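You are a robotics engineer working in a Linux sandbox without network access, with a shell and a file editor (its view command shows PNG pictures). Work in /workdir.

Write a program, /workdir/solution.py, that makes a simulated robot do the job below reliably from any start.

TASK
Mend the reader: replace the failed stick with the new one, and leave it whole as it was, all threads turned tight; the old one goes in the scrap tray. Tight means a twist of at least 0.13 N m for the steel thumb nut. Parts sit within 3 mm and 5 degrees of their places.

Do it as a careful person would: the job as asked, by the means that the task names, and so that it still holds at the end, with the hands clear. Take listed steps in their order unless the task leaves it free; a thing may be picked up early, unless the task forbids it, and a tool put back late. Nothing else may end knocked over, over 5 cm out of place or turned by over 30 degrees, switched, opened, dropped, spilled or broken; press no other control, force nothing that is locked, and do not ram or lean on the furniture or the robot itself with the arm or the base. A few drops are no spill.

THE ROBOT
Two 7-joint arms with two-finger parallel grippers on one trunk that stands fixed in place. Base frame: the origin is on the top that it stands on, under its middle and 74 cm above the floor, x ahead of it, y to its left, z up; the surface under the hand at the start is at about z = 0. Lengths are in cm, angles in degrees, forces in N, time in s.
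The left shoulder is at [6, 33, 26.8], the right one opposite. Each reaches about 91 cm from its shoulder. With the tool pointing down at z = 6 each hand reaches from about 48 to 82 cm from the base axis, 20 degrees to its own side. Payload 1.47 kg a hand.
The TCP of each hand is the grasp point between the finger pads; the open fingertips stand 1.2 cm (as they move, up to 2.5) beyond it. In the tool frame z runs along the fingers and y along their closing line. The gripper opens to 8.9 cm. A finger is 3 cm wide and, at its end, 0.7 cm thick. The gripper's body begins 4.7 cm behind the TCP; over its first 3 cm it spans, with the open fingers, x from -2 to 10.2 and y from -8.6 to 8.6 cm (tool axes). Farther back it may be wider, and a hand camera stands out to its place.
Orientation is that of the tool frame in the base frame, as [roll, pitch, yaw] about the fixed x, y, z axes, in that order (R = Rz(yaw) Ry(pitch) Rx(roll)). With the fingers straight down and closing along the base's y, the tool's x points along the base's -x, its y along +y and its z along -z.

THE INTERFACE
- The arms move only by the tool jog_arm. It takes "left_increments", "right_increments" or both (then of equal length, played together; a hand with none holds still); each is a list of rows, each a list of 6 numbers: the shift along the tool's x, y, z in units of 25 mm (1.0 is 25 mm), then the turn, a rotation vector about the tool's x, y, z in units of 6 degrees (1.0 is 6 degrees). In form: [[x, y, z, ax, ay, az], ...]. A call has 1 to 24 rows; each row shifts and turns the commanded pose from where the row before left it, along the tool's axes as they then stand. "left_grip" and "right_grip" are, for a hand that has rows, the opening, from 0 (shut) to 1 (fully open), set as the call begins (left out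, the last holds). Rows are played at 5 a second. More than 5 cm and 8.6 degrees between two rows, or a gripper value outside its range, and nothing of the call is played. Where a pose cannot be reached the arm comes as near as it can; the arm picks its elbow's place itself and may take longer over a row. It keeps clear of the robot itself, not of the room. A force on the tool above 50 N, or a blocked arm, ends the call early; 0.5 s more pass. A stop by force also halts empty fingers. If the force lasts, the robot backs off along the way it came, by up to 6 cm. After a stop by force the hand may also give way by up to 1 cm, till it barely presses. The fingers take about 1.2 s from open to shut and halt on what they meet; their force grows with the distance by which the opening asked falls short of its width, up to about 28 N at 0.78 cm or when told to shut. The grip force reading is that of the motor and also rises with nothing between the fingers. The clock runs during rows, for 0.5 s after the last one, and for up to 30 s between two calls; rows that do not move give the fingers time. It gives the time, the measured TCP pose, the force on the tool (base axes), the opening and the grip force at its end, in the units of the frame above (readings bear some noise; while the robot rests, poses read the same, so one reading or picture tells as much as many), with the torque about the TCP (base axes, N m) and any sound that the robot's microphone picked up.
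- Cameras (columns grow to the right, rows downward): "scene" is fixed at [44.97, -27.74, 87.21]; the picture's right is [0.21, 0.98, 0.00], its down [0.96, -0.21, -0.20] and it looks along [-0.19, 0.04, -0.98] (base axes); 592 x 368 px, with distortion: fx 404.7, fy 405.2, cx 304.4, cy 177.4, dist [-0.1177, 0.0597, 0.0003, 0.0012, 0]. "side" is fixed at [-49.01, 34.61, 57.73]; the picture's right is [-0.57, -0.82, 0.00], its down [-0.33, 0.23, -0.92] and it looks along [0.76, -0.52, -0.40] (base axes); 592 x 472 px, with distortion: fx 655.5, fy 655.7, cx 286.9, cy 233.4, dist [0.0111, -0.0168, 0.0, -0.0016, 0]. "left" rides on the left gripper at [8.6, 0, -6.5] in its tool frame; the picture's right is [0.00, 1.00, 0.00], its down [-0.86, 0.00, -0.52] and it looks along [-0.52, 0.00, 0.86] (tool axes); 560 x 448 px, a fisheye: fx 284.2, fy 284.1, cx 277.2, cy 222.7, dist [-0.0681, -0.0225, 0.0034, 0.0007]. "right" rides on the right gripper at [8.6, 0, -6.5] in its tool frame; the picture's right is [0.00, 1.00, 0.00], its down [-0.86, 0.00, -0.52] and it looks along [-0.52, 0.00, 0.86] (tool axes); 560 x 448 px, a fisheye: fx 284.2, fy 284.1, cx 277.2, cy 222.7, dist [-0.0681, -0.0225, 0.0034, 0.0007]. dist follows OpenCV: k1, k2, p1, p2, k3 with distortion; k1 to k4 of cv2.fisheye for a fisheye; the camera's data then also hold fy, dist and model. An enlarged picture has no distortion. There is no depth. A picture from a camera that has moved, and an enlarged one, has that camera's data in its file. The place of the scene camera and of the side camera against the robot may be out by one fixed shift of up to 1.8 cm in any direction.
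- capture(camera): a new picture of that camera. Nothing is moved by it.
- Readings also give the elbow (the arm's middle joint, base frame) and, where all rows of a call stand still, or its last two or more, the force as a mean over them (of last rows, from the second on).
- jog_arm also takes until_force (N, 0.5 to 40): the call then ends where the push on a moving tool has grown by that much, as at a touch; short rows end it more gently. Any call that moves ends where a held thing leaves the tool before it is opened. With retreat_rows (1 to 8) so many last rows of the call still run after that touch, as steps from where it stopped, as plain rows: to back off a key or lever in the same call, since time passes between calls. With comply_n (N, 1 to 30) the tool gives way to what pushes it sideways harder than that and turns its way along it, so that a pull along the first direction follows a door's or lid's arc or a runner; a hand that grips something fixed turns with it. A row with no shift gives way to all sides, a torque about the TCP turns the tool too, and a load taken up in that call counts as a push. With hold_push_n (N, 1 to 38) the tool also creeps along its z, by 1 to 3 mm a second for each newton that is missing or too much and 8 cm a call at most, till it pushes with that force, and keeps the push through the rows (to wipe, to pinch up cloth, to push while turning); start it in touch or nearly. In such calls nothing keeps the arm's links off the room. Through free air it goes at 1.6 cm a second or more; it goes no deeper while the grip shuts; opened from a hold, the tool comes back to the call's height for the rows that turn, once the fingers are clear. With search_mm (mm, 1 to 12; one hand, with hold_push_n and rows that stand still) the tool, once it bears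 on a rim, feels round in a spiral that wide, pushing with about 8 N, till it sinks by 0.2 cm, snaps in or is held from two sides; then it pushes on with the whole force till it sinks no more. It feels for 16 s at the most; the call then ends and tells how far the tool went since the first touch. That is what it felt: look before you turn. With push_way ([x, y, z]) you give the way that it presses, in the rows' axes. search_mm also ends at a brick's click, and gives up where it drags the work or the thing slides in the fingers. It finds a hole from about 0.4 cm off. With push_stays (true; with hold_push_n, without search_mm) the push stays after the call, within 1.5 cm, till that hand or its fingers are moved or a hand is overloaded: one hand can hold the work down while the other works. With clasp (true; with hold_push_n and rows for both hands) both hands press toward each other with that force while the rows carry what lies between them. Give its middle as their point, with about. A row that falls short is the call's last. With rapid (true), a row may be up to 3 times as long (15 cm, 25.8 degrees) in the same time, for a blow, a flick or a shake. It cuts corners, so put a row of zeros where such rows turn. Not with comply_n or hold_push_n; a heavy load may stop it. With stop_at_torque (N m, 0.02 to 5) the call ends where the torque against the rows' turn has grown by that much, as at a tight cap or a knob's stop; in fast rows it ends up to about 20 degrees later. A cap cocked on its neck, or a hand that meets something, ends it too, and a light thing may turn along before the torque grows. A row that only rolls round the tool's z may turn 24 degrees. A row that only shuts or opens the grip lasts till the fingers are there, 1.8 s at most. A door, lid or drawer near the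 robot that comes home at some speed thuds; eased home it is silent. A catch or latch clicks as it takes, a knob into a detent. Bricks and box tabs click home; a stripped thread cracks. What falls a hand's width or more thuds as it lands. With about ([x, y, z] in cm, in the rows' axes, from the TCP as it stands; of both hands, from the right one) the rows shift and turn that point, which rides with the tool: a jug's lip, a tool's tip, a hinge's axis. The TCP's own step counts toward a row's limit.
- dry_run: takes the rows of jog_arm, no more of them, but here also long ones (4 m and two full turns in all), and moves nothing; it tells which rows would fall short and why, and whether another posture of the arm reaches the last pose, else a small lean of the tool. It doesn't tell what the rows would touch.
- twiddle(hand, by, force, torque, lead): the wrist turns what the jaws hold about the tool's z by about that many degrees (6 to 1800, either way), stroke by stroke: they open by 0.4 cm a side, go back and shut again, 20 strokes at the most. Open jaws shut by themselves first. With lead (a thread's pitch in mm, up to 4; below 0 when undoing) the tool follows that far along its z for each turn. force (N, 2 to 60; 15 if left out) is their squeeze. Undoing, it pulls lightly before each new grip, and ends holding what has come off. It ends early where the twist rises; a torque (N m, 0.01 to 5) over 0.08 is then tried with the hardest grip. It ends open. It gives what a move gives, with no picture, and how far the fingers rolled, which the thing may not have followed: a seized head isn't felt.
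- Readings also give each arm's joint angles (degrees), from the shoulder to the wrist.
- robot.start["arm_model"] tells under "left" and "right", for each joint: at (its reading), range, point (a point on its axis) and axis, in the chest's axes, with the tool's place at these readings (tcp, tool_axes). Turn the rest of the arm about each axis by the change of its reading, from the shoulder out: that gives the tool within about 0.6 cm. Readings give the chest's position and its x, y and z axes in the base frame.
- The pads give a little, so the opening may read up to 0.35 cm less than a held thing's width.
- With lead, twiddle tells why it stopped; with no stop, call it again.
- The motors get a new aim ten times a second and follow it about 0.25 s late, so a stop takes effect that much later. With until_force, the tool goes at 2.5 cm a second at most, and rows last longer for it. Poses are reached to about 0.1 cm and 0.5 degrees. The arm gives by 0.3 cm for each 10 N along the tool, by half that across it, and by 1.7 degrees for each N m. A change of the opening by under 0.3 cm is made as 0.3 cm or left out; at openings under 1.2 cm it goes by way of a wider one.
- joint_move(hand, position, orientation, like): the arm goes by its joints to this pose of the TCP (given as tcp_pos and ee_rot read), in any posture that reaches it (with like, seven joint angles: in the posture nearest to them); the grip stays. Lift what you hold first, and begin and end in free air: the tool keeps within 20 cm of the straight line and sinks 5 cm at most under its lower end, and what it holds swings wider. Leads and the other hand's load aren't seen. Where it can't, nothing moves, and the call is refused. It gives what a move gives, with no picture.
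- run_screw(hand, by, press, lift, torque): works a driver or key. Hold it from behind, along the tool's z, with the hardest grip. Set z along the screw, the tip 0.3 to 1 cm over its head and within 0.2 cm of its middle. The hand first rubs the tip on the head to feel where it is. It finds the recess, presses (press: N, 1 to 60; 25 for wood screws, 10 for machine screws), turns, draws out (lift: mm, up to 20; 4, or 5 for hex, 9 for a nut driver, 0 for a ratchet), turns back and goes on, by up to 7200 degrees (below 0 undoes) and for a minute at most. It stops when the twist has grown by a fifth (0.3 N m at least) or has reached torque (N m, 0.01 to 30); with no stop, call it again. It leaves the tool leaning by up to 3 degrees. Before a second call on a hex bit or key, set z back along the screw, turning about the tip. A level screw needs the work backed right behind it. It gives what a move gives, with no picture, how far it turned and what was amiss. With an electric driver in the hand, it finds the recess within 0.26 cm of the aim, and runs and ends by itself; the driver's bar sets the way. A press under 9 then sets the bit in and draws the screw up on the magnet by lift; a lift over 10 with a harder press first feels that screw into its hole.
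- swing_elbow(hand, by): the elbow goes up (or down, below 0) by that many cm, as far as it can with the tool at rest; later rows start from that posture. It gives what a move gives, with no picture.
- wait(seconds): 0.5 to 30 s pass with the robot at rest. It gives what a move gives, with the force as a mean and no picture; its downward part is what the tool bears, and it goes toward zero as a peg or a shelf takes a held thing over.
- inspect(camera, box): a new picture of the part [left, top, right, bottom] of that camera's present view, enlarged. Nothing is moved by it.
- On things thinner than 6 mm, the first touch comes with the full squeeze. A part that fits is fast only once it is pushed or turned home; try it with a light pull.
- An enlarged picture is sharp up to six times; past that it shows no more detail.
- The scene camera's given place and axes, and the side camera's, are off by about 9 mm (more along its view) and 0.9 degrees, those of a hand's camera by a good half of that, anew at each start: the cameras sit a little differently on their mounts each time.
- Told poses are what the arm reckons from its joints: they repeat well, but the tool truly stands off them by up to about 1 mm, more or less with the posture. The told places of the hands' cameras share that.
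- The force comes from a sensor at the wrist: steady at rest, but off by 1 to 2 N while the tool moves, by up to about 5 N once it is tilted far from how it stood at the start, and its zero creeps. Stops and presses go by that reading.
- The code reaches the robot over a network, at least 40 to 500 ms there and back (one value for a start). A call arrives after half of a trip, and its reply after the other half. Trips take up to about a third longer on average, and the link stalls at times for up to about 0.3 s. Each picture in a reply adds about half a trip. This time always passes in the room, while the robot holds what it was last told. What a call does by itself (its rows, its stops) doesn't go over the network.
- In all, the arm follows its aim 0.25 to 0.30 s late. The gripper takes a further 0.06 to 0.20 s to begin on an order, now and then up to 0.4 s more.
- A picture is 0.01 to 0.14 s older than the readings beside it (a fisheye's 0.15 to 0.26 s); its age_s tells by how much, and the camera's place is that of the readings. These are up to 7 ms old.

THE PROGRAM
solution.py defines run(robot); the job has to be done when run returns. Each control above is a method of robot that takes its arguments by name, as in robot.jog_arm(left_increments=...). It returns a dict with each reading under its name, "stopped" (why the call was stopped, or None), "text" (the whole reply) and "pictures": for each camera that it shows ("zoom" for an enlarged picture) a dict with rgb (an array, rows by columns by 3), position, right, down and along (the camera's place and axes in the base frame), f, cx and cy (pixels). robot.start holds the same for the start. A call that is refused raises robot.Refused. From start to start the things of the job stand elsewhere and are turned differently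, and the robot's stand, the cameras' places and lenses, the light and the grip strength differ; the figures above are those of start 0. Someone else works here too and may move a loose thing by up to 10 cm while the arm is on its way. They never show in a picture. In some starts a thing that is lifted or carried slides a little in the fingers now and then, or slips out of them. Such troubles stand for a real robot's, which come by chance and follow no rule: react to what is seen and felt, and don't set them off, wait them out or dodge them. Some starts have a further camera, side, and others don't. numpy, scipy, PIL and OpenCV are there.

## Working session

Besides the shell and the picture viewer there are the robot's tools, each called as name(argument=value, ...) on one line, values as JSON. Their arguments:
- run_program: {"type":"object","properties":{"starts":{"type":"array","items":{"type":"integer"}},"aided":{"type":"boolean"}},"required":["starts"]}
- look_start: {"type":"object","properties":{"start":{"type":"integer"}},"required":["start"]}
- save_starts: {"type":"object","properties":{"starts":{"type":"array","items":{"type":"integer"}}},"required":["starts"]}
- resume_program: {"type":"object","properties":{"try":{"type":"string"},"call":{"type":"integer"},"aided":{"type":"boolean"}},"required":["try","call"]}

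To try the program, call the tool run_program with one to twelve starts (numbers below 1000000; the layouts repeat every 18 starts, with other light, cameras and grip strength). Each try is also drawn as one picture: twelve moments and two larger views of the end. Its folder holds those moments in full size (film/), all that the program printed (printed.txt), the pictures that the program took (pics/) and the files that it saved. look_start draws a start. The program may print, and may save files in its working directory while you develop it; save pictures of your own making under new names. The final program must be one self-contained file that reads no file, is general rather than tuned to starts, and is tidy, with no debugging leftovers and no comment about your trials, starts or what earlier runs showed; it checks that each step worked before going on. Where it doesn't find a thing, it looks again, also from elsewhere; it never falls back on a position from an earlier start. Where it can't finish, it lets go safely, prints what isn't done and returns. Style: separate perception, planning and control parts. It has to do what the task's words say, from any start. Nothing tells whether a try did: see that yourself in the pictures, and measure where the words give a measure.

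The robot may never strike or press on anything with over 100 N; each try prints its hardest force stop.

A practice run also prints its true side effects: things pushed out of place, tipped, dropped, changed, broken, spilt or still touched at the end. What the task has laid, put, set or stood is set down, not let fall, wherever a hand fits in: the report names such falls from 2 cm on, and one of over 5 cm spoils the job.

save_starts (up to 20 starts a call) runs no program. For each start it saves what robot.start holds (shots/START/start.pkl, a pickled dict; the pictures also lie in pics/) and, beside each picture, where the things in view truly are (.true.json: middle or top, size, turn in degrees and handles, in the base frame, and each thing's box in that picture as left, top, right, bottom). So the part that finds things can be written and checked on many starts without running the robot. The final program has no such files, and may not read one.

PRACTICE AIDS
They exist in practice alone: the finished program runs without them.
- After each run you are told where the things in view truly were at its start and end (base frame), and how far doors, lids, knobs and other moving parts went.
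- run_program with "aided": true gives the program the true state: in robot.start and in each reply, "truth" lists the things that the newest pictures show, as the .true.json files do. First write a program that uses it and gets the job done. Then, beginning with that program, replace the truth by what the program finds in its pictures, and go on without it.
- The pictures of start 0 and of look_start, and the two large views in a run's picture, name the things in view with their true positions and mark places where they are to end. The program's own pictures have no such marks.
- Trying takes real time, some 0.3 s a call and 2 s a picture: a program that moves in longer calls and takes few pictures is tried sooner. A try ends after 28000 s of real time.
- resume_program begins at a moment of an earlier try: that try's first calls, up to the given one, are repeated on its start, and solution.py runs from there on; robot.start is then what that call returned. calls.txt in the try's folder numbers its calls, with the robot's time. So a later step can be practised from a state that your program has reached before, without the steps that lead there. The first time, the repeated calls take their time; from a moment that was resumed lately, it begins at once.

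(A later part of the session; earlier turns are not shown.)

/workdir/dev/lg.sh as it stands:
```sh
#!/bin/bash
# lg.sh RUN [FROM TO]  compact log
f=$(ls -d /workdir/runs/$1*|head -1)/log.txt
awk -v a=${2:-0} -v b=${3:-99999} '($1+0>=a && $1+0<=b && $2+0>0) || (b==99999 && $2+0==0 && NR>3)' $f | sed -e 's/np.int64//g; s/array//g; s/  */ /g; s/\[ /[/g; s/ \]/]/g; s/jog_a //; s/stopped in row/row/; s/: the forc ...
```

```bash
cd /workdir; cat src/30_arms.py src/33_planner.py src/36_grasps.py
```

```text
# ======================================================================================
# Planning
# ======================================================================================

# The robot as spheres.  Arm: (joint, {joint: cm along its axis}, radius).  Others: (x, y, z, radius).
COLUMN = [(0, {0: -24}, 6.3), (0, {0: -19.8}, 6.3), (0, {0: -13.8}, 5.5), (0, {0: -7.3}, 5.6)]
UPPER_ARM = [(0, {}, 5.3), (0, {1: 7.5}, 5.3), (0, {1: 7.5, 2: 10}, 5.3), (0, {2: 12}, 5.3), (0, {2: 20}, 5.0)]
FOREARM = [(2, {}, 5.0), (3, {}, 5.0), (3, {3: -6.5}, 5.0), (4, {4: -34, 3: -5}, 5.0), (4, {4: -29}, 5.0),
           (4, {4: -22}, 4.7), (4, {4: -15}, 4.7), (4, {4: -8, 5: -5}, 4.0)]
WRIST = [(4, {5: -6.5}, 4.5), (4, {}, 4.7), (6, {6: -9}, 4.5), (6, {6: -3}, 4.3)]
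HAND = np.array([(0, 0, -11, 5.3), (0, 0, -7, 5.2), (0, 5.5, -4.8, 1.6), (0, -5.5, -4.8, 1.6), (0, 0, 0.3, 2.8),
                 (9.3, 0, -8.6, 2.6), (-4.5, 0, -10.6, 2.4)])
MAST = np.array([(0, 0, 4, 5.5), (4.5, 0, 9.3, 3.5), (-7, 0, 9.3, 4.5)]
                + [(-0.22 * (z - 10), 0, z, 2.8) for z in range(12, 66, 5)] + [(-12, 0, 74, 12)])
HAND_BODY = np.unique(np.vstack([box_edges(box, 2.5) for box in hand_boxes(4.0)[4:-1]]), axis=0)


def gaps(first, second):
    """The least gap between two sets of spheres (..., n, 4) and (..., m, 4)."""
    first, second = first[..., :, None, :], second[..., None, :, :]
    between_middles = np.linalg.norm(first[..., :3] - second[..., :3], axis=-1)
    return (between_middles - first[..., 3] - second[..., 3]).min((-1, -2))


def tightness(room, enough, none):
    """A cost that is 0 with enough room, 1 with none, and grows on from there."""
    return np.maximum((enough - room) / (enough - none), 0) ** 2


class Chain:
    """An arm's kinematics, for many postures (n, 7) at once."""

    def __init__(self, model, chest):
        self.at, (self.low, self.high) = np.array(model["at"]), np.array(model["range"]).T
        self.points = np.array(model["point"]) + chest
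        self.axes = unit(np.array(model["axis"]))
        self.side = np.sign(self.axes[0, 2])    # one arm is the other's mirror image
        self.tool = shift(*(np.array(model["tcp"]) + chest))
        self.tool[:3, :3] = Rotation.from_matrix(np.transpose(model["tool_axes"])).as_matrix()
        self.shoulder = self.points[0]

    def forward(self, joints):
        """The tool poses, and a point and an axis for each joint."""
        pose = np.tile(np.eye(4), (len(joints), 1, 1))
        points, axes = [], []
        for point, axis, angles in zip(self.points, self.axes, np.radians(joints - self.at).T):
            points.append(pose[:, :3, :3] @ point + pose[:, :3, 3])
            axes.append(pose[:, :3, :3] @ axis)
            cross = np.cross(np.eye(3), axis)
            link = np.tile(np.eye(4), (len(joints), 1, 1))
            link[:, :3, :3] += np.multiply.outer(np.sin(angles), cross)
            link[:, :3, :3] += np.multiply.outer(1 - np.cos(angles), cross @ cross)
            link[:, :3, 3] = point - link[:, :3, :3] @ point
            pose = pose @ link
        return pose @ self.tool, np.stack(points, 1), np.stack(axes, 1)

    @staticmethod
    def jacobian(tools, points, axes):
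        return np.concatenate([np.cross(axes, tools[:, None, :3, 3] - points) / 25, axes], 2).transpose(0, 2, 1)

    def solve(self, joints, goals, steps, free=False):
        """Moves the postures toward the goals; also gives how far they miss, in cm.

        free: the joints may pass their limits on the way, as when a posture is sought afresh.
        """
        for step in range(steps + 1):
            tools, points, axes = self.forward(joints)
            turns = Rotation.from_matrix(goals[:, :3, :3] @ tools[:, :3, :3].transpose(0, 2, 1)).as_rotvec()
            errors = np.c_[(goals[:, :3, 3] - tools[:, :3, 3]) / 25, turns]
            if step == steps:
                return joints, 25 * np.linalg.norm(errors, axis=1)
            rates = self.jacobian(tools, points, axes)
            if not free:
                rates = rates * ramp(np.minimum(joints - self.low, self.high - joints), -3, 12)[:, None] ** 0.5
            square = rates @ rates.transpose(0, 2, 1) + 1e-3 * np.eye(6)
            change = np.degrees(rates.transpose(0, 2, 1) @ np.linalg.solve(square, errors[..., None]))[..., 0]
            joints = joints + change * np.minimum(1, 35 / (np.abs(change).max(1, keepdims=True) + 1e-9))
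            joints = wrap(joints - 2) + 2 if free else np.clip(joints, self.low, self.high)

    def seeds(self, goals, count, random):
        """Postures, elbow up, from which to seek each goal: (goals, count, 7)."""
        bearing = np.degrees(np.arctan2(*(goals[:, 1::-1, 3] - self.shoulder[1::-1]).T))
        seeds = random.uniform([-50, -30, -70, 60, -175, -40, -175], [50, 60, 70, 165, 175, 110, 175],
                               (len(goals), count, 7))
        seeds[:, ::2, 4] /= 4
        seeds[..., 0] += self.side * bearing[:, None]
        return seeds

    def spheres(self, tools, points, axes):
        arm = [np.c_[points[:, joint] + sum(self.side * length * axes[:, k] for k, length in along.items()),
                     np.full(len(tools), radius)] for joint, along, radius in COLUMN + UPPER_ARM + FOREARM + WRIST]
        hand = [np.c_[tools[:, :3, :3] @ sphere[:3] + tools[:, :3, 3], np.full(len(tools), sphere[3])]
                for sphere in HAND]
        return np.stack(arm + hand, 1)

    def body(self, joints):
        return self.spheres(*self.forward(np.array([joints], float)))[0]


def sweeps(shoulder, starts, goals, count):
    """Paths from starts to goals that arc about the shoulder: (2, n, count, 4, 4).

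    The first set spins the tool the shorter way against the arm, the second the other way.
    """
    def polar(poses):
        x, y = (poses[:, :2, 3] - shoulder[:2]).T
        return np.c_[np.hypot(x, y), np.degrees(np.arctan2(y, x)), poses[:, 2, 3]]

    def heading(poses):
        return np.degrees(np.arctan2(poses[:, 1, 0], poses[:, 0, 0]))

    def about_z(angles):
        return Rotation.from_rotvec(np.outer(np.radians(angles), [0, 0, 1]))

    first, change = polar(starts), polar(goals) - polar(starts)
    short = wrap(heading(goals) - heading(starts) - change[:, 1])
    begin, end = Rotation.from_matrix(starts[:, :3, :3]), Rotation.from_matrix(goals[:, :3, :3])
    lean = ((about_z(change[:, 1] + short) * begin).inv() * end).as_rotvec()
    paths = np.tile(np.eye(4), (2, len(starts), count, 1, 1))
    for k, share in enumerate(np.linspace(0, 1, count)):
        radius, bearing, z = (first + share * change).T
        paths[:, :, k, :3, 3] = np.c_[shoulder[0] + radius * np.cos(np.radians(bearing)),
                                      shoulder[1] + radius * np.sin(np.radians(bearing)), z]
        for way, spin in enumerate((short, short - np.where(short > 0, 360, -360))):
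            rotation = about_z(share * (change[:, 1] + spin)) * begin * Rotation.from_rotvec(share * lean)
            paths[way, :, k, :3, :3] = rotation.as_matrix()
    return paths


def lifted(poses, height):
    """The poses, raised to this height where they are lower."""
    poses = np.array(poses)
    poses[..., 2, 3] = np.maximum(poses[..., 2, 3], height)
    return poses


def hand_gap(first, first_opening, second, second_opening):
    """The least distance between two hands, near enough."""
    def one_way(pose, opening, other, other_opening):
        points = carry(inverse(other) @ pose, hand_points(opening))
        return min(Solid.box(*box).distance(points).min() for box in hand_boxes(other_opening))

    return min(one_way(first, first_opening, second, second_opening),
               one_way(second, second_opening, first, first_opening))


class Planner:
    """Chooses hands, postures and paths.  A cost under 2 is easy, one over 10 is not to be tried."""

    JUMP, IMPOSSIBLE = 3.0, 25.0    # the costs of a move by joints, and beyond which nothing is tried
    SAFE_HEIGHT = 34.0              # over everything on the table
    STRAY_HEIGHT = 2.4              # of a loose thing that may have been moved unseen
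    SHYNESS = 2.0                   # the robot keeps an arm so far from the other one

    def __init__(self, arms, world, floor):
        self.arms, self.world, self.floor = arms, world, floor
        self.random = np.random.default_rng(0)
        self.ground = self.wide_ground = None
        self.refresh()
        self.resting = {hand: arms[hand].chain.body(self.postures(hand, [self.rest_pose(hand)], MAST)[0][0])
                        for hand in HANDS}

    def refresh(self):
        terrain = self.floor.terrain(self.world)
        self.ground, self.wide_ground = self.floor.grid.grown(terrain, 0.8), self.floor.grid.grown(terrain, 4)

    def rest_pose(self, hand):
        """Behind the shoulder, and so far out that the elbow leans away from the table."""
        chain = self.arms[hand].chain
        return shift(*chain.shoulder[:2], self.SAFE_HEIGHT) @ turn(z=-150 * chain.side) @ shift(52) @ pointing_down(0)

    def obstacles(self, hand, other_at_rest=True):
        other = self.arms[other_hand(hand)]
        body = self.resting[other.name] if other_at_rest else other.chain.body(other.joints)
        return np.vstack([MAST, body[:-len(HAND)] + [0, 0, 0, self.SHYNESS], body[-len(HAND):]])

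    def cost(self, hand, joints, obstacles, swing=0.0):
        """How awkward each posture is; swing is the roll that the wrist must have to spare."""
        chain, grid = self.arms[hand].chain, self.floor.grid
        tools, points, axes = chain.forward(joints)
        room = np.minimum(joints - chain.low, chain.high - joints)
        room[:, 6] -= swing
        rates = chain.jacobian(tools, points, axes)
        agility = np.sqrt(np.abs(np.linalg.eigvalsh(rates @ rates.transpose(0, 2, 1))[:, 0]))
        spheres = chain.spheres(tools, points, axes)
        trunk, moving = np.split(spheres, [len(COLUMN + UPPER_ARM)], 1)
        limb = moving[:, :-len(HAND)]
        body = np.einsum("nij,pj->npi", tools[:, :3, :3], HAND_BODY) + tools[:, None, :3, 3]
        over_ground = np.minimum((limb[..., 2] - limb[..., 3] - grid.read(self.wide_ground, limb)).min(1),
                                 (body[..., 2] - grid.read(self.ground, body)).min(1))
        dead_ends = sum(ramp(np.linalg.norm((tools - pose)[:, :3] * [5, 0, 10, 1], axis=(1, 2)), 5, 0)
                        for pose in self.arms[hand].dead_ends)
        gap = gaps(spheres[:, len(COLUMN):], obstacles)
        return (2 * tightness(room, 20, 3).sum(1) + 10 * tightness(room, 4, 0).sum(1) + 10 * dead_ends
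                + 2 * tightness(agility, 0.25, 0.08) + 2 * tightness(joints[:, 3], 72, 45)
                + 4 * tightness(gap, 4, 0) + 20 * ramp(gap, -0.5, -2.5)
                + 4 * tightness(gaps(moving[:, len(FOREARM):], trunk), 4, 0)
                + 3 * tightness(over_ground, 2, -1)
                + 0.4 * (joints[:, 2] / 90) ** 2
                + 5 * ramp(np.abs(joints[:, 4]), 70, 120) + 4 * ramp(joints[:, 5], 18, -6))   # the wrist would flip

    def postures(self, hand, goals, obstacles, swing=0.0, count=20):
        """The best posture for each goal, and its cost."""
        chain, goals = self.arms[hand].chain, np.array(goals)
        seeds = chain.seeds(goals, count, self.random).reshape(-1, 7)
        joints, misses = chain.solve(seeds, np.repeat(goals, count, 0), 14, free=True)
        costs = (self.cost(hand, joints, obstacles, swing) + 100 * ramp(misses, 0.2, 1)).reshape(-1, count)
        best = costs.argmin(1)
        return joints.reshape(-1, count, 7)[np.arange(len(goals)), best], costs.min(1)

    def ease_of(self, tools):
        """The cost of each tool pose for the hand that reaches it better."""
        self.refresh()
        return np.min([self.postures(hand, tools, self.obstacles(hand))[1] for hand in HANDS], 0)

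    def follow(self, hand, joints, paths, obstacles, swing=0.0):
        """The cost of following each path (n, count, 4, 4) from each posture, and the postures at the end."""
        chain, worst = self.arms[hand].chain, np.zeros(len(joints))
        begin = self.cost(hand, joints, obstacles)
        for k in range(paths.shape[1]):
            joints, misses = chain.solve(joints, paths[:, k], 3)
            on_the_way = 0.6 * (self.cost(hand, joints, obstacles) - begin) + 100 * ramp(misses, 0.5, 1.5)
            worst = np.maximum(worst, on_the_way)
        return np.maximum(worst, self.cost(hand, joints, obstacles, swing)), joints

    def onward(self, hand, joints, starts, goals, swing=0.0):
        """The cost of going on from each start, in that posture, to its goal, over the low things."""
        paths = sweeps(self.arms[hand].chain.shoulder, lifted(starts, 10), lifted(goals, 10), 10)
        paths = np.concatenate([paths, np.broadcast_to(goals[:, None], (2, len(goals), 1, 4, 4))], 2)
        costs, _ = self.follow(hand, np.tile(joints, (2, 1)), np.concatenate(paths), self.obstacles(hand), swing)
        return costs.reshape(2, -1).min(0)

    def choose_visit(self, tools, hands=HANDS, swing=0.0, goals=None, goal_swing=0.0, extra=0.0):
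        """The hand and the index of the best of these tool poses.

        goals: for each tool pose, the tool poses one of which has to be reached next, with their costs.
        """
        self.refresh()
        tools, choices = np.array(tools), []
        for hand in hands:
            arm = self.arms[hand]
            joints, costs = self.postures(hand, tools, self.obstacles(hand), swing)
            costs = costs + extra + 0.6 * ramp(np.abs(joints - arm.joints).max(1), 30, 180)
            costs += 0.8 * (arm.at_rest and not self.arms[other_hand(hand)].at_rest)
            for index in np.argsort(costs)[:6]:
                later = 0.0
                if goals is not None and costs[index] < self.IMPOSSIBLE:
                    later = self.goal_costs(hand, joints[index], tools[index], *goals(index), goal_swing).min()
                choices.append((costs[index] + later, hand, index))
        cost, hand, index = min(choices)
        if cost > self.IMPOSSIBLE:
            raise Unreachable("no hand reaches there")
        return hand, index

    def goal_costs(self, hand, joints, start, goals, extra, swing):
        count = len(goals)
        costs = self.onward(hand, np.tile(joints, (count, 1)), np.tile(start, (count, 1, 1)), goals, swing)
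        if costs.min() > 2 * self.JUMP:
            costs = np.minimum(costs, self.postures(hand, goals, self.obstacles(hand), swing)[1] + 2 * self.JUMP)
        return costs + extra

    def choose_goal(self, hand, goals, extra=0.0, swing=0.0):
        """The index of the tool pose that this hand goes on to best."""
        self.refresh()
        arm = self.arms[hand]
        costs = self.goal_costs(hand, arm.joints, arm.pose, np.array(goals), extra, swing)
        if costs.min() > self.IMPOSSIBLE:
            raise Unreachable(f"the {hand} hand doesn't reach there")
        return costs.argmin()

    def choose_pair(self, holds, works):
        """The holding hand and the indices of the best pair among two lists of (pose, opening, cost)."""
        self.refresh()
        postures = {}
        for hand in HANDS:
            chain, fixed = self.arms[hand].chain, self.obstacles(hand)[:len(MAST) + len(COLUMN) + 1]
            for role, options in (("hold", holds), ("work", works)):
                joints, costs = self.postures(hand, [option[0] for option in options], fixed)
                postures[hand, role] = chain.spheres(*chain.forward(joints)), costs + [o[2] for o in options]
        ranked = []
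        for hand in HANDS:
            (first, first_costs), (second, second_costs) = postures[hand, "hold"], postures[other_hand(hand), "work"]
            limb = -len(HAND)
            room = np.minimum(gaps(first[:, None, :limb], second[None]), gaps(first[:, None], second[None, :, :limb]))
            costs = first_costs[:, None] + second_costs[None] + 4 * tightness(room - self.SHYNESS, 3, -1)
            ranked += [(cost, hand, *pair) for pair, cost in np.ndenumerate(costs)]
        best = (self.IMPOSSIBLE,)
        for cost, hand, hold, work in sorted(ranked):
            if cost >= best[0]:
                break
            gap = hand_gap(*holds[hold][:2], *works[work][:2])
            best = min(best, (cost + 6 * tightness(gap, 1.8, 0.7), hand, hold, work))
        if len(best) == 1:
            raise Failure("the hands can't work there together")
        return best[1:]

    def calibration_poses(self, hand, reader):
        """Five tool poses over the reader, spread in roll and place, that the hand reaches with ease."""
        self.refresh()
        outward = place_of(reader)[:2] - self.arms[hand].chain.shoulder[:2]
        reach = np.linalg.norm(outward)
        middle = place_of(reader)[:2] + outward / reach * np.clip(np.clip(reach, 34, 60) - reach, -8, 8)
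        pattern = [shift(y=y) @ pointing_down(roll) for roll, y in ((-60, 0), (-10, 6), (0, 0), (10, -6), (60, 0))]
        bearing = np.degrees(np.arctan2(outward[1], outward[0]))
        sets = np.array([[flat(*middle, 14, bearing + azimuth) @ pose for pose in pattern] for azimuth in (0, -45, 45)])
        costs = self.postures(hand, np.concatenate(sets), self.obstacles(hand))[1].reshape(len(sets), -1)
        return sets[(costs.max(1) + [0, 0.5, 0.5]).argmin()]

    def clear_height(self, hand, path):
        """The tool height at which the hand and its load pass over all things along the path."""
        points = [hand_points(self.arms[hand].opening)]
        for name in self.world.riders(hand):
            points.append(carry(self.world.offset(name), np.vstack([SHAPES[name].points, SHAPES[name].corners()])))
        points = np.einsum("nij,pj->npi", path[:, :3, :3], np.vstack(points))
        ground = np.maximum(self.floor.grid.read(self.ground, points + path[:, None, :3, 3]), self.STRAY_HEIGHT)
        return (ground - points[..., 2]).max() + 1.0

    def station(self, hand, pose):
        """An upright tool pose high over this one, at an easy distance from the shoulder."""
        shoulder = self.arms[hand].chain.shoulder[:2]
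        outward = pose[:2, 3] - shoulder
        place = shoulder + unit(outward) * np.clip(np.linalg.norm(outward), 30, 48)
        return shift(*place, self.SAFE_HEIGHT) @ pointing_down(yaw_of(pose))

    def approach(self, hand, goal, swing=0.0):
        """The station over a goal, the posture there that leads to the goal's best, and the cost of that."""
        obstacles, station = self.obstacles(hand, other_at_rest=False), self.station(hand, goal)
        posture, cost = self.postures(hand, [goal], obstacles, swing, count=60)
        way_up = sweeps(self.arms[hand].chain.shoulder, goal[None], station[None], 16)[0]
        return station, self.follow(hand, posture, way_up, obstacles)[1][0], cost[0]

    def route(self, hand, goal, then, swing=0.0):
        """The best path to the goal after which the pose `then` can follow, and its cost."""
        self.refresh()
        arm, shoulder = self.arms[hand], self.arms[hand].chain.shoulder
        arcs = []
        for way, direct in enumerate(sweeps(shoulder, arm.pose[None], goal[None], 50)[:, 0]):
            least = self.clear_height(hand, direct)
            arcs += [sweeps(shoulder, lifted([arm.pose], height), lifted([goal], height), 37)[way, 0]
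                     for height in (least, least + 10, self.SAFE_HEIGHT + 8)]
        paths = np.array([[*arc[::2], (arc[-1] + goal) / 2, goal, then] for arc in arcs])
        costs, _ = self.follow(hand, np.tile(arm.joints, (len(paths), 1)), paths,
                               self.obstacles(hand, other_at_rest=False), swing)
        costs += np.tile([0, 0.7, 1.4], 2) + np.repeat([0, 0.5], 3)
        arc = arcs[costs.argmin()]
        length, angle = np.sum([apart(*pair) for pair in zip(arc, arc[1:])], 0)
        rows = max(length / 3.2, angle / 7)
        arc = arc[::next((skip for skip in (36, 18, 12, 9, 6, 4, 3, 2) if 36 / skip >= rows), 1)]
        return [arc[0], *arc, arc[-1], goal], costs.min() + 8 * ramp(length, 60, 100)


Grasp = collections.namedtuple("Grasp", "height width opening back tilts")
NUT_GRASP = Grasp(height=0.33, width=2.1, opening=3.2, back=0.0, tilts=(0,))
STICK_GRASP = Grasp(height=0.18, width=2.2, opening=3.2, back=0.0, tilts=(0, -14, 14))
GRASPS = {"hood": Grasp(height=1.1, width=4.8, opening=6.2, back=0.0, tilts=(0, -18, 18)),
          "heat sink": Grasp(height=0.25, width=4.4, opening=6.0, back=0.0, tilts=(0, -14, 14)),
          "plug": Grasp(height=0.22, width=1.47, opening=2.6, back=0.35, tilts=(0, -15, 15)),
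          "first nut": NUT_GRASP, "second nut": NUT_GRASP, "old stick": STICK_GRASP, "new stick": STICK_GRASP}
FINGER_HALF_WIDTH = 1.5


def grasp_pose(grasp, azimuth, tilt):
    """The tool in a part's frame: jaws across the azimuth, the fingers' lowest corner at the grasp's height."""
    height = grasp.height + FINGER_HALF_WIDTH * np.sin(np.radians(abs(tilt)))
    return shift(-grasp.back, 0, height) @ pointing_down(azimuth, tilt) @ shift(z=-finger_reach(grasp.width))


def grasps_of(name, azimuths=(0, 180)):
    """The ways to hold a part, each with a cost."""
    grasp = GRASPS[name]
    return [(grasp_pose(grasp, azimuth, tilt), 1.0 * (tilt != 0) + abs(wrap(2 * azimuth)) / 100)
            for azimuth in azimuths for tilt in grasp.tilts]


def slanted_grasps(name):
    """Ways to hold a long part by an end, for when an upright hand has no room."""
    return [(turn(z=azimuth) @ shift(-along) @ grasp_pose(GRASPS[name], 0, -tilt), 4 + tilt / 15 + along)
            for azimuth in (0, 180) for tilt in (30, 38, 45) for along in (0, 0.8, 1.6)]


def table_costs(tools, drops):
    """The cost of each tool pose for meeting the table, which may stop the fingers short by so much."""
    def lowest(points):
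        return (tools[:, 2, :3] @ points.T).min(1) + tools[:, 2, 3]

    fingers = lowest(finger_points(2.0))
    return 100 * ((lowest(HAND_BODY) < 0.8) | (fingers < -np.array(drops))) + 3 * ramp(fingers, 0, -1)


def fallen_grasps(name, pose, solids, random):
    """The ways to hold a part that lies anyhow among these solids: (spin of the part, grasp, cost)."""
    grasp, shape = GRASPS[name], SHAPES[name]
    if shape.repeat:
        headings = list(itertools.product((0,), (0, 180), (0, -15, 15, -30, 30)))
    else:
        level = np.degrees(np.arctan2(pose[2, 1], pose[2, 0]))
        headings = list(itertools.product(level + np.arange(0, 360, 30), (0,), range(-180, 180, 15)))
    spots = np.array(list(itertools.product(np.linspace(-2.2, 2.2, 5) if shape.repeat else (0,),   # along the part
                                            (0, -1.1, 1.1), (0.55, 0.35, 0.2, 0))))     # across the pad, and up it
    spot_costs = 0.5 * np.abs(spots[:, :2]).sum(1) + 4 * tightness(spots[:, 2], 0.45, 0)
    waist, tip = shape.corners()[:, 2].max() / 2, finger_reach(grasp.width)
    fingers = np.vstack([finger_points(grasp.opening), finger_points(grasp.width)])
    fingers = fingers[fingers[:, 2] > tip - 3]

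    def room(tools, points):
        points = np.einsum("nij,pj->npi", tools[:, :3, :3], points) + tools[:, None, :3, 3]
        return np.min([points[..., 2]] + [solid.distance(points) for solid in solids], axis=(0, 2))

    options = []
    for spin, azimuth, tilt in headings:
        frame, heading = pose @ turn(z=spin), pointing_down(azimuth, tilt)
        lean, roll = 180 - lean_of(frame @ heading), abs(frame[2, 1])
        if lean < 66 and roll < 0.65:
            grasps = np.array([shift(along, 0, waist) @ heading @ shift(x, 0, up - tip) for along, x, up in spots])
            gaps = np.minimum(room(frame @ grasps, fingers), room(frame @ grasps, HAND_BODY) - 0.6)
            costs = spot_costs + random.uniform(0, 0.7, len(gaps))
            costs += 3 * tightness(gaps, 0.35, 0.05) + 100 * (gaps < 0.05)
            if costs.min() < 100:
                options.append((turn(z=spin), grasps[costs.argmin()],
                                costs.min() + lean / 60 + 2 * roll + abs(tilt) / 30 * bool(shape.repeat)))
    if not options:
        raise Failure(f"the fingers can't get at the {name} where it lies")
    return options


def presses(spot, sides, tilts):
    """Ways to put shut fingers on a spot of the reader, the wrist leaning to a side: (tool, opening, cost)."""
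    tip = np.array([(x, y, finger_reach(0)) for x in (-FINGER_HALF_WIDTH, FINGER_HALF_WIDTH) for y in (-0.7, 0.7)])
    fingers, options = finger_points(0), []
    for side, tilt, azimuth in itertools.product(sides, tilts, range(0, 360, 45)):
        pose = turn(z=side) @ turn(y=tilt) @ pointing_down(azimuth)
        corners = carry(pose, tip)
        lowest = corners[corners[:, 2] < corners[:, 2].min() + 0.01].mean(0)
        pose = shift(*(spot - lowest)) @ pose
        if min(solid.distance(carry(pose, fingers)).min() for solid in SHAPES["reader"].solids[1:]) > 0.25:
            options.append((pose, 0.0, (tilt - tilts[0]) / 30 + 0.4 * (azimuth % 90 != 0)))
    return options


def stick_presses():
    """Ways to hold the reader down by its stick, leaning away from the plug."""
    top = SEATS["old stick"][2, 3] + STICK_HEIGHT
    return [(pose, opening, cost + tipping) for x, tipping in ((1.0, 0), (1.8, 0.5), (2.9, 2))
            for pose, opening, cost in presses((x, 0, top), (-70, -35, 0, 35, 70), (18, 27, 36))]


def plug_presses():
    """Ways to press on the plug's head."""
    head = carry(SEATS["plug"], (0, 0, PLUG_HEIGHT + PLUG_PROUD))
    leaning = presses(head, (0, 90, 180, 270), (12,))
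    return presses(head, (0,), (0,)) + [(pose, opening, cost + 1.5) for pose, opening, cost in leaning]


def plate_presses():
    """Ways to hold the reader down by a corner of its plate, leaning away from the bay."""
    return [press for end, edge in itertools.product((-1, 1), (-1, 1))
            for press in presses((8.5 * end, 2.2 * edge, PLATE_TOP),
                                 edge * (90 - end * np.array([0, 45, 90])), (10, 20, 30))]


class Parking:
    """Finds places on the bare table for the parts that come off."""

    def __init__(self, arms, world, floor):
        self.world, self.floor = world, floor
        self.shoulders = np.array([arm.chain.shoulder[:2] for arm in arms.values()])

    @staticmethod
    def footprint(name):
        reach = GRASPS[name].opening / 2 + 1.2
        fingers = box_edges(((-1.6, 1.6), (-reach, reach), (0, 0)), 1.5)
        corners = SHAPES[name].corners()
        body = box_edges([(low, high) for low, high in zip(corners.min(0), corners.max(0) * [1, 1, 0])], 1.5)
        return np.unique(np.vstack([fingers, body]), axis=0)

    def ranked(self, name, blocked):
        """All poses with room for the part, the best first, and their costs."""
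        grid, reader = self.floor.grid, self.world.pose("reader")
        room = self.floor.depth(blocked == 0)
        places = Grid(place_of(reader) - 38, place_of(reader) + 38, 1.5).points().reshape(-1, 3)
        places = places[grid.read(room, places) > 2]
        reach = np.linalg.norm(places[:, None, :2] - self.shoulders, axis=2)
        far = (0.05 * np.linalg.norm(places - place_of(reader), axis=1)
               + 2 * (tightness(reach, 28, 20) + tightness(reach, 60, 70)).min(1)       # easy for one hand
               + (tightness(reach, 24, 14) + tightness(reach, 60, 74)).max(1)           # and better for both
               + 2 * tightness(np.linalg.norm(places, axis=1), 20, 12))                 # away from the trunk
        poses, costs = [], []
        for yaw in range(-180, 180, 15 if SHAPES[name].repeat else 60):
            rotation = turn(z=yaw_of(reader) + yaw)
            gap = grid.read(room, places[:, None] + carry(rotation, self.footprint(name))).min(1)
            poses += [shift(*place) @ rotation for place in places[gap > 0.7]]
            costs += list((far + 2 * tightness(gap, 3, 0.7) + abs(yaw) / 300)[gap > 0.7])
        if not poses:
            raise Failure(f"there is no room to put the {name} down")
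        order = np.argsort(costs)
        return np.array(poses)[order], np.array(costs)[order]

    def places(self, name, count=50):
        """A spread of good places for a part that leave room for the covers still to come off."""
        floor = self.floor
        blocked = (~floor.known | floor.clutter | (floor.terrain(self.world) > 0)).astype(np.float32)
        for later in ("heat sink", "hood"):
            if later != name and self.world.parent(later) == "reader":
                best = self.ranked(later, blocked)[0][0]
                floor.grid.fill(blocked, carry(best, 1.08 * SHAPES[later].corners()), 1)
        poses, costs = self.ranked(name, blocked)
        chosen, left = [], np.ones(len(poses), bool)
        while left.any() and len(chosen) < count:
            chosen.append(left.argmax())
            offsets = poses - poses[chosen[-1]]
            left &= (np.linalg.norm(offsets[:, :2, 3], axis=1) > 5) | (np.linalg.norm(offsets[:, :2, 0], axis=1) > 0.7)
        return [Place(None, poses[k], costs[k]) for k in chosen]
```

```bash
cd /workdir; cat src/40_arm.py src/43_scout.py
```

```text
# ======================================================================================
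# Control
# ======================================================================================

STILL, UP = np.zeros(6), np.array([0.0, 0.0, 1.0])


class Arm:
    """One arm with its gripper and camera.

    pose is where the tool is read to be.  aim is where it was told to be, which is what rows start from;
    the two differ by the arm's give while it is strained by a push or pull.
    """

    ROW_UNITS, FULL_OPENING = np.array([2.5, 2.5, 2.5, 6, 6, 6]), 8.9
    GIVE = 0.045    # cm for each N

    def __init__(self, robot, name, world, arms):
        self.robot, self.name, self.world, self.arms = robot, name, world, arms
        self.chain = Chain(robot.start["arm_model"][name], robot.start["chest position"])
        self.camera = Camera(robot, name, doubt=3.0)
        self.at_rest = self.strained = False
        self.asked_opening = self.FULL_OPENING
        self.dead_ends = []     # tool poses that it failed to get to
        self.read(robot.start)
        self.aim, self.free_force = self.pose, self.force
        self.mount = inverse(self.pose) @ self.camera.first.pose

    def read(self, reply):
        self.pose = shift(*reply[f"{self.name}_tcp_pos"])
        self.pose[:3, :3] = Rotation.from_euler("xyz", reply[f"{self.name}_ee_rot"], degrees=True).as_matrix()
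        self.joints = np.array(reply[f"{self.name}_joint angles"])
        self.force, self.torque = np.array(reply[f"{self.name}_force"]), np.array(reply[f"{self.name}_wrist_torque"])
        self.opening = reply[f"{self.name}_grip_width"]
        self.heard = reply.get("heard")
        self.world.put(self.name, self.pose)

    @property
    def load(self):
        """The name of the part in the fingers, if any."""
        return next(iter(self.world.riders(self.name)), None)

    def call(self, control, **arguments):
        try:
            reply = getattr(self.robot, control)(**arguments)
        except self.robot.Refused as refusal:
            raise Failure(f"the robot refused a move ({refusal})") from refusal
        for arm in self.arms.values():
            arm.read(reply)
            if reply["stopped"] and arm.strained:       # a stop gives both arms a new aim
                arm.aim = shift(*-self.GIVE * arm.push) @ arm.pose
        return reply["stopped"]

    def jog(self, steps, opening=None, **options):
        """Plays steps along the tool's axes; gives the reason if they were cut short."""
        options[f"{self.name}_increments"] = (np.array(steps) / self.ROW_UNITS).tolist()
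        if opening is not None:
            self.asked_opening = opening
            options[f"{self.name}_grip"] = float(np.clip(opening / self.FULL_OPENING, 0, 1))
        stopped = self.call("jog_arm", **options)
        self.track(functools.reduce(nudge, steps, self.aim), stopped)
        return stopped

    def track(self, aim, stopped):
        """Notes the aim after a move.  The tool stands a little off it by chance, so readings count in part."""
        if self.strained:
            self.aim = self.aim if stopped else aim
        elif not stopped and self.is_at(aim, 0.16, 0.8):
            self.aim = nudge(aim, 0.3 * between(aim, self.pose))
        else:
            self.aim = self.pose
        self.feel_load(stopped)

    def feel_load(self, stopped):
        """Raises Dropped if the fingers have closed where the load was."""
        name = self.load
        if name and stopped:
            self.call("wait", seconds=0.6)
        if name and abs(self.opening - GRASPS[name].width) > 0.4:
            self.world.put(name, levelled(self.world.pose(name)))
            self.strained = False
            self.grip(GRASPS[name].opening)
            raise Dropped(f"the {name} slipped out of the fingers")

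    def grip(self, opening):
        self.jog([STILL], opening)

    def glide(self, poses, pace=3.5, opening=None, **options):
        """Goes straight through the poses at so many cm a row; a pose given twice is a short halt."""
        steps, here = [], self.aim
        for pose in poses:
            distance, angle = apart(here, pose)
            count = int(max(distance / pace, angle / 7.5)) + 1
            way, rotation = (place_of(pose) - place_of(here)) / count, between(here, pose)[3:] / count
            for _ in range(count):
                steps.append(np.r_[way @ here[:3, :3], rotation])
                here = nudge(here, steps[-1])
        steps.append(STILL)
        for first in range(0, len(steps), 24):
            stopped = self.jog(steps[first:first + 24], opening, **options)
            if stopped:
                return stopped
        return None

    def is_at(self, pose, distance=0.6, angle=2.5):
        return bool(np.all(np.less(apart(self.pose, pose), (distance, angle))))

    def move(self, *poses, pace=3.5):
        """Goes through free air."""
        stopped = self.glide(poses, pace)
        if stopped:
            raise Failure(f"the {self.name} arm was stopped ({stopped})")
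        if not self.is_at(poses[-1], 1.5, 5):
            self.dead_ends.append(poses[-1])
            raise Unreachable(f"the {self.name} arm falls short")

    def settle(self, pose):
        """Goes to a nearby pose and makes up for the small errors of the move."""
        for _ in range(3):
            if np.any(np.greater(apart(self.aim, pose), (0.035, 0.25))):
                self.move(pose, pace=1.5)

    def feel(self, pose, force, pace):
        """Goes toward a pose until it touches something; tells whether it did."""
        touched = self.glide([pose], pace, until_force=force) is not None
        if not touched and not self.is_at(pose, 0.25 + self.GIVE * force):
            self.dead_ends.append(pose)
        return touched

    def rise(self, height, pace=1.5):
        self.move(raised(self.aim, height), pace=pace)

    def jump(self, pose, posture):
        """Goes by the joints, which can change the arm's posture; tells whether the robot found a way."""
        angles = Rotation.from_matrix(pose[:3, :3]).as_euler("xyz", degrees=True)
        try:
            stopped = self.call("joint_move", hand=self.name, position=place_of(pose).tolist(),
                                orientation=angles.tolist(), like=np.asarray(posture).tolist())
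        except Failure:
            return False
        self.track(pose, stopped)
        return not stopped

    def step_along(self, way, length):
        return np.r_[length * way @ self.pose[:3, :3], 0, 0, 0]

    @property
    def push(self):
        """The force on the tool, less what was read when it was last known to be free."""
        return self.force - self.free_force

    def zero_force(self):
        self.free_force = self.force

    def urge(self, way, limit, travel):
        """Pushes or pulls bit by bit and gives way sideways; true once it clicks or has come so far with ease."""
        start, bearing, self.strained = place_of(self.pose), self.push, True
        for _ in range(30):
            sideways = np.cross(way, np.cross(self.push - bearing, way))
            stopped = self.jog([self.step_along(way + sideways / 6, 0.07)] * 2 + [STILL])
            resistance = -self.push @ way
            if self.heard:
                return True
            if stopped or resistance > limit or (place_of(self.pose) - start) @ way > travel:
                return not stopped and resistance < 4
        return False

    def bear(self, force):
        """Leans on what it touches; true once the tool bears this force, or at a click."""
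        start, self.strained = place_of(self.pose), True
        for _ in range(16):
            surplus = self.push - force
            if np.linalg.norm(surplus) < 2.5 or self.heard:
                return True
            step = self.step_along(unit(surplus), min(0.013 * np.linalg.norm(surplus), 0.14))
            if self.jog([step, step, STILL]) or np.linalg.norm(place_of(self.pose) - start) > 0.8:
                break
        return False

    def ease(self):
        """Takes the strain off the tool without moving it."""
        self.glide([self.pose], 0.3)
        self.strained = False

    def wiggle(self):
        """Circles on what it touches, pressing lightly, so that a part finds its hole."""
        pressed, self.strained = raised(self.aim, -0.2), True
        rings = np.vstack([polygon(0, 0, radius, 8) for radius in (0.15, 0.26)])
        self.glide([pressed] + [shift(x, y) @ pressed for x, y in rings] + [pressed])
        self.ease()


class Mover:
    """Brings the hands from place to place."""

    def __init__(self, robot):
        self.world, self.floor = World(), Floor()
        self.arms = {}
        self.arms.update({hand: Arm(robot, hand, self.world, self.arms) for hand in HANDS})
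        self.planner = Planner(self.arms, self.world, self.floor)

    def travel(self, arm, goal, then=None, swing=0.0):
        """Goes over all things to the goal, in a posture from which `then` can follow; true if it got there."""
        then = goal if then is None else then
        arm.at_rest = False
        for attempt in range(3):
            path, cost = self.planner.route(arm.name, goal, then, swing)
            station, posture, least = self.planner.approach(arm.name, then, swing)
            if attempt or cost > least + self.planner.JUMP * (2 if arm.load else 1):
                self.regroup(arm, station, posture)
                path, _ = self.planner.route(arm.name, goal, then, swing)
            if self.follow(arm, path):
                return True
        arm.dead_ends.append(then)
        return False

    @staticmethod
    def follow(arm, path):
        if arm.is_at(path[-1], 0.15, 0.6):
            return True
        return not arm.glide(path, 2.2 if arm.load else 3.5) and arm.is_at(path[-1])

    def regroup(self, arm, station, posture):
        """Goes up, and by the joints to a posture high over the table."""
        above = self.planner.station(arm.name, arm.pose)
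        self.follow(arm, self.planner.route(arm.name, above, above)[0])
        if not arm.jump(station, posture):
            arm.jump(*self.planner.approach(arm.name, above)[:2])
            if not arm.jump(station, posture):
                self.follow(arm, self.planner.route(arm.name, station, station)[0])
                arm.jump(station, posture)

    def rest(self, arm):
        if not arm.at_rest and not self.travel(arm, self.planner.rest_pose(arm.name)):
            raise Failure(f"the {arm.name} arm finds no way back")
        arm.at_rest = True

    def clear_view(self):
        for arm in self.arms.values():
            self.rest(arm)

    def use(self, hand):
        """Gets the other arm out of the way."""
        self.rest(self.arms[other_hand(hand)])
        return self.arms[hand]

    def hover_over(self, place, height, azimuths=range(0, 360, 45)):
        """Brings an empty hand over a place, its camera toward one of the azimuths; gives its arm."""
        tools = [shift(*place[:2], height) @ pointing_down(azimuth) for azimuth in azimuths]
        for _ in range(3):
            hand, index = self.planner.choose_visit(tools, [hand for hand in HANDS if not self.arms[hand].load])
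            if self.travel(self.use(hand), tools[index]):
                return self.arms[hand]
        raise Unreachable("no hand finds a way there")


class Scout(Mover):
    """Looks for things, moving the cameras where it must."""

    SURE, CLEAR = 0.52, 0.74    # the ratings from which a thing counts as seen, and as seen beyond doubt
    READER_SLACK = (0, 0, 0.15, 0.3, 0.3, 0)

    def __init__(self, robot):
        super().__init__(robot)
        self.overhead = Camera(robot, "scene", doubt=3.0)
        self.overhead_pose = self.overhead.first.pose
        self.fallen = {}    # the parts that lie anyhow, each with the views that showed it

    def view(self, arm, points=None):
        """A view from a hand, or from the overhead camera if there is no arm."""
        if arm is None:
            spheres = np.vstack([MAST[:-1]] + [each.chain.body(each.joints) for each in self.arms.values()])
            return self.overhead.view(self.overhead_pose, [Ball(ball[:3], ball[3] + 1.5) for ball in spheres], points)
        other = self.arms[other_hand(arm.name)]
        screens = [solid.grown(0.15) for solid in hand_solids(arm.pose, arm.opening)[:5]]
        if not other.at_rest:
            screens += [solid.grown(0.3) for solid in hand_solids(other.pose, other.opening)]
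        return arm.camera.view(arm.pose @ arm.mount, screens, points, arm.pose)

    def all_but(self, name):
        """The other things, made a little larger so that none, and so no twin, can be taken for this one."""
        return [solid.grown(0.15) for solid in self.world.solids(without=[name, *self.world.riders(name)])]

    def rate(self, arm, name, guess, focus=None):
        """Looks closely for a thing at about this pose."""
        shape, doubt = self.world.shape(name), (arm.camera if arm else self.overhead).doubt
        view = self.view(arm, frame_of(shape, guess, 1.3) if focus is None else around(focus, 6.5, 4.2, 1))
        slack = self.READER_SLACK if name == "reader" and arm else STILL
        ray = place_of(guess) - view.eye
        step = min(0.03 * np.linalg.norm(ray), 1.8)
        count = round(0.7 * doubt / step)
        if doubt:
            slack = (0, 0, 0.8 * step, 1, 1, 0)
        return best_of(identify(view, shape, shift(*k * step * unit(ray)) @ guess, self.all_but(name), slack)
                       for k in range(-count, count + 1))

    def sightings(self, arm, name, middle, reach):
        """Searches a whole picture for a thing and rates the likeliest places."""
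        shape = self.world.shape(name)
        for _, guess in search(self.view(arm), shape, middle, reach):
            if self.world.knows(name):      # of the ways round that look alike, it is the nearest
                change = wrap(yaw_of(self.world.pose(name)) - yaw_of(guess))
                guess = guess @ turn(z=180 * (abs(change) > 90) if shape.repeat else change)
            yield self.rate(arm, name, guess)

    def note(self, name, sightings):
        """Takes the first clear sighting, or else the best one if that is good enough; gives its rating or 0."""
        best = Sighting(0.0, None)
        for sighting in sightings:
            best = best_of([best, sighting])
            if best.rating > self.CLEAR:
                break
        if best.rating < self.SURE:
            return 0.0
        self.world.put(name, best.pose)
        return best.rating

    def spot(self, arm, name, middle, reach):
        return self.note(name, self.sightings(arm, name, middle, reach))

    def tour(self, places, height):
        """Brings an empty hand over each of the places that one can reach; yields its arm and the place."""
        for place in places:
            with contextlib.suppress(Unreachable):
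                yield self.hover_over(place, height), place

    def find(self, arm, name):
        """Looks for a thing that is not where it was: nearby, from higher up, then all over the table."""
        last = self.world.pose(name)
        for height in (14, 22, 30):
            if arm.pose[2, 3] < height:
                arm.glide([lifted(arm.pose, height)])
            if self.spot(arm, name, place_of(last), 14):
                return
        if name in GRASPS and not arm.load:
            raise Dropped(f"the {name} is not where it was")
        self.discover(name)

    def discover(self, name):
        """Searches the table about the reader: from above, then with the hands where that left doubt."""
        self.clear_view()
        middle = place_of(self.world.pose("reader")) if self.world.knows("reader") else np.array([28.0, -14.0, 0.0])
        rating = self.spot(None, name, middle, 40)
        if rating < self.CLEAR:
            places = ([place_of(self.world.pose(name))] if rating else []) + self.floor.least_known(middle)
            if not any(self.spot(arm, name, place, 18) for arm, place in self.tour(places, 27)):
                raise Failure(f"the {name} is nowhere to be seen")
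        self.world.put(name, levelled(self.world.pose(name)))

    def locate(self, arm, name, focus=None):
        """Notes where a thing, with all that rides on it, is now; true if about where it was thought."""
        name = self.world.root(name)
        before = self.world.pose(name)
        if name in self.fallen:
            if not self.follow_fallen(arm, name, [before], self.fallen[name][:2]):
                raise Dropped(f"the {name} is not where it fell")
        else:
            rating, pose = self.rate(arm, name, levelled(before), focus)
            here = Sighting(rating * (1.25 if near(name, before, pose, 0.6, 3) else 1), pose)   # it is likely there
            if not self.note(name, itertools.chain([here], self.sightings(arm, name, place_of(before), 12))):
                self.find(arm, name)
                return False
        return near(name, before, self.world.pose(name), 1.3, 8)

    def refit(self, arm, name, spans):
        """Looks how a part sits in its place or in the fingers; tells whether it was seen there."""
        guess = self.world.pose(name)
        shape = FALLEN_SHAPES[name] if name in self.fallen else SHAPES[name]
        view = self.view(arm, frame_of(shape, guess, 0.7))
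        slack = (0.03, 0.03, 0.03, 0.3, 0.3, 0.3 * bool(shape.repeat))
        rating, pose = best_fit(view, shape, guess, spans, slack, self.world.solids(without=[name]))
        if rating > self.SURE:
            self.world.move(name, pose)
        return rating > self.SURE

    def candidates(self, arm, name, middle):
        """The three likeliest spots where a part may lie anyhow, each as its sightings and the close view."""
        shape, whole, spots = FALLEN_SHAPES[name], self.view(arm), []
        tops = self.floor.grid.grown(self.floor.terrain(self.world, without=[name]), shape.radius + 1)
        height_at = functools.partial(self.floor.grid.read, tops)
        for rough in distinct(whole, shape, search_fallen(whole, name, middle, 11, height_at, 4)):
            view = self.view(arm, frame_of(shape, rough, 2.2))
            sightings = best_first(fit_fallen([view], shape, guess, self.all_but(name), self.planner.random)
                                   for guess in [rough] + search_fallen(view, name, place_of(rough), 2.5, height_at, 1))
            if sightings[0].rating > self.SURE:
                spots.append((sightings, view))
        return sorted(spots, key=lambda spot: -spot[0][0].rating)[:3]

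    def follow_fallen(self, arm, name, guesses, views):
        """Adds a view to the earlier ones of a fallen part; notes the part if they all agree, and tells so."""
        shape = FALLEN_SHAPES[name]
        views = [*views, self.view(arm, frame_of(shape, guesses[0], 2.2))]
        rating, pose = best_of(fit_fallen(views, shape, guess, self.all_but(name), self.planner.random)
                               for guess in guesses)
        if rating > self.SURE:
            self.world.put(name, pose)
            self.fallen[name] = views
        return rating > self.SURE

    def second_look(self, name, sightings, view):
        """Looks at such a spot from other sides; tells whether the part is there."""
        guesses = [sighting.pose for sighting in sightings]
        for side in (1, -1):
            with contextlib.suppress(Unreachable):
                arm = self.hover_over(place_of(guesses[0]), 12, yaw_of(view.tool) + side * np.array([70, 100, 130]))
                if self.follow_fallen(arm, name, guesses, [view]):
                    return True
        return False

    def find_fallen(self, name):
        """Looks for a part that lies anyhow, from all sides and then farther off, until two views agree on it."""
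        last = place_of(self.world.pose(name))
        for arm in self.arms.values():
            if arm.pose[2, 3] < 13:
                arm.glide([lifted(arm.pose, 13)], 1.5)
        offsets = np.vstack([[0, 0], polygon(0, 0, 6, 3), polygon(0, 0, 16, 6), polygon(0, 0, 30, 10)])
        for arm, place in self.tour(last[:2] + offsets, 16):
            if any(self.second_look(name, *spot) for spot in self.candidates(arm, name, place)):
                return
        raise Failure(f"the {name} is nowhere to be seen")

    def map_table(self):
        self.clear_view()
        self.floor.forget()
        self.floor.update(self.view(None), self.world)

    def align_overhead(self):
        """Corrects the overhead camera's place by the reader, which the hands have measured."""
        self.clear_view()
        measured = self.world.pose("reader")
        if self.spot(None, "reader", place_of(measured), 6):
            seen = flat(*place_of(self.world.pose("reader")), yaw_of(self.world.pose("reader")))
            if near("reader", measured, seen, 6, 3):
                self.overhead_pose, self.overhead.doubt = measured @ inverse(seen) @ self.overhead_pose, 0.0
        self.world.put("reader", measured)

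    def calibrate(self, arm):
        """Finds how the hand's camera sits on the hand, from five views of the reader."""
        for _ in range(4):
            stations = self.planner.calibration_poses(arm.name, self.world.pose("reader"))
            self.travel(arm, raised(stations[0], 6), stations[0])
            if not self.spot(arm, "reader", place_of(self.world.pose("reader")), 7):
                self.find(arm, "reader")
                continue
            shape, pose = self.world.shape("reader"), self.world.pose("reader")
            views, poses = [], []
            for station in self.planner.calibration_poses(arm.name, pose):
                if not self.travel(arm, station):
                    continue
                view = self.view(arm, frame_of(shape, pose, 1.5))
                fit = fit_shape([view], shape, pose, (1.6, 1.6, 1.2, 0, 0, 2.5), (0, 0, 0, 1, 1, 0))
                if fit.found > self.SURE:
                    views.append(view)
                    poses.append(fit.pose)
                    pose = flat(*place_of(fit.pose), yaw_of(fit.pose))
            if len(views) >= 4:
                mount, pose, miss = fit_mount(views, shape, poses, arm.mount)
                if miss < 0.9:
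                    arm.mount, arm.camera.doubt = mount, 0.0
                    self.world.put("reader", pose)
                    return
        raise Failure(f"the {arm.name} camera could not be calibrated")
```

```bash
cd /workdir; cat dev/ev.sh; ls runs/037_start67 | head -30 | tr '\n' ' '; echo; dev/ev.sh 037_start67 150 240 | cut -c1-220
```

```text
#!/bin/bash
# ev.sh RUN [FROM TO] events only
/workdir/dev/lg.sh "$@" | grep -v -E '^ ?[0-9]+ [0-9.]+ ([lr] [0-9]+ \[|wait|ROUTE|APPROACH|CHOOSE_VISIT|COME_DOWN True|CLOSE_ON True|LOCATE True|CONFIRM True|MOVE_PART True|JOIN_IN True|TRAVEL True)' 
calls.txt film film.png floor.png log.txt o_0008.jpg o_0014.jpg o_0032.jpg o_0047.jpg o_0049.jpg o_0051.jpg o_0057.jpg o_0165.jpg o_0190.jpg o_0191.jpg o_0202.jpg o_0211.jpg o_0217.jpg o_0224.jpg o_0228.jpg o_0336.jpg o_0342.jpg o_0349.jpg o_0352.jpg o_0358.jpg o_0365.jpg o_0368.jpg o_0374.jpg o_0381.jpg o_0383.jpg 
 162 290.6 ===== 2 put the first nut aside
 165 294.6 RATE reader right 0.93 [25.55 -4.87 -0.02] yaw 101.7 moved [-0.05 0.05 -0.02 0.02 0.1 -0.09] ERR [-0.05 0.04 -0.07] yaw -0.3 tilt 0
 175 319.8 joint r 1 [0 0 0 0 0 0] -> [37.78, 2.93, 34.04] [179.8, -0.1, -18.2] F [0.3, -0.1, -0.5] T [0.02, 0.04, 0.0] w 2.11 q [37 0 12 98 0 82 67] 
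 181 335.5 joint r 1 [0 0 0 0 0 0] -> [37.79, 2.94, 33.99] [180.0, 0.0, -18.2] F [0.4, 0.2, -0.6] T [-0.04, 0.06, -0.01] w 2.11 q [36 0 12 98 0 81 67] 
 183 342.2 TRAVEL BLOCKED
 188 359.2 joint r 1 [0 0 0 0 0 0] -> [40.64, 0.18, 34.02] [-179.8, -0.1, -138.4] F [0.4, 0.2, -0.5] T [-0.04, 0.06, 0.01] w 2.11 q [-38 22 96 97 -22 86 -161] 
 190 364.8 REFIT first nut on right False rating 0.35 moved [0.04 0 0.12 0.01 -4.89 0] ERR [0.22 0.26 -0.27] yaw 76.7 tilt 31
 191 364.8 REFIT first nut on right True rating 0.97 moved [-0.22 0.01 0.52 -0.02 -24.95 0] ERR [-0.12 -0.03 0.07] yaw 76.7 tilt 31
 197 377.4 SET_DOWN True
 199 379.8 FAIL in move_part the right arm falls short
 199 379.8 PRINT Trouble: the right arm falls short; trying another way.
 202 384.9 RATE first nut right 0.98 [50.1 9.52 0] yaw 41.8 moved [-0.48 0.19 0 0 0 0] ERR [0 0.02 -0.05] yaw 71.8 tilt 0
 211 411.1 REFIT first nut on right True rating 0.94 moved [-0.04 0.02 0.02 -0.05 0.98 0] ERR [-0.03 -0.03 -0.01] yaw 72.6 tilt 1
 214 414.7 SET_DOWN False
 215 415.9 MOVE_PART False cpu 2.0
 217 419.7 REFIT first nut on right True rating 0.96 moved [-0.05 0.01 0.04 -0.03 0.44 0] ERR [0.1 -0.12 0] yaw 72.3 tilt 1
 221 426.9 SET_DOWN True
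 224 429.8 REFIT first nut on None True rating 0.98 moved [0.09 0.03 0 0 0.02 0] ERR [-0.04 -0.07 -0.05] yaw 72.7 tilt 0
 224 429.8 ===== 3 undo the second nut
 228 437.4 RATE reader right 0.93 [25.66 -4.88 -0.01] yaw 101.7 moved [-0.04 -0.1 -0.01 0.03 -0.01 0.03] ERR [0.06 0.02 -0.06] yaw -0.3 tilt 0
```

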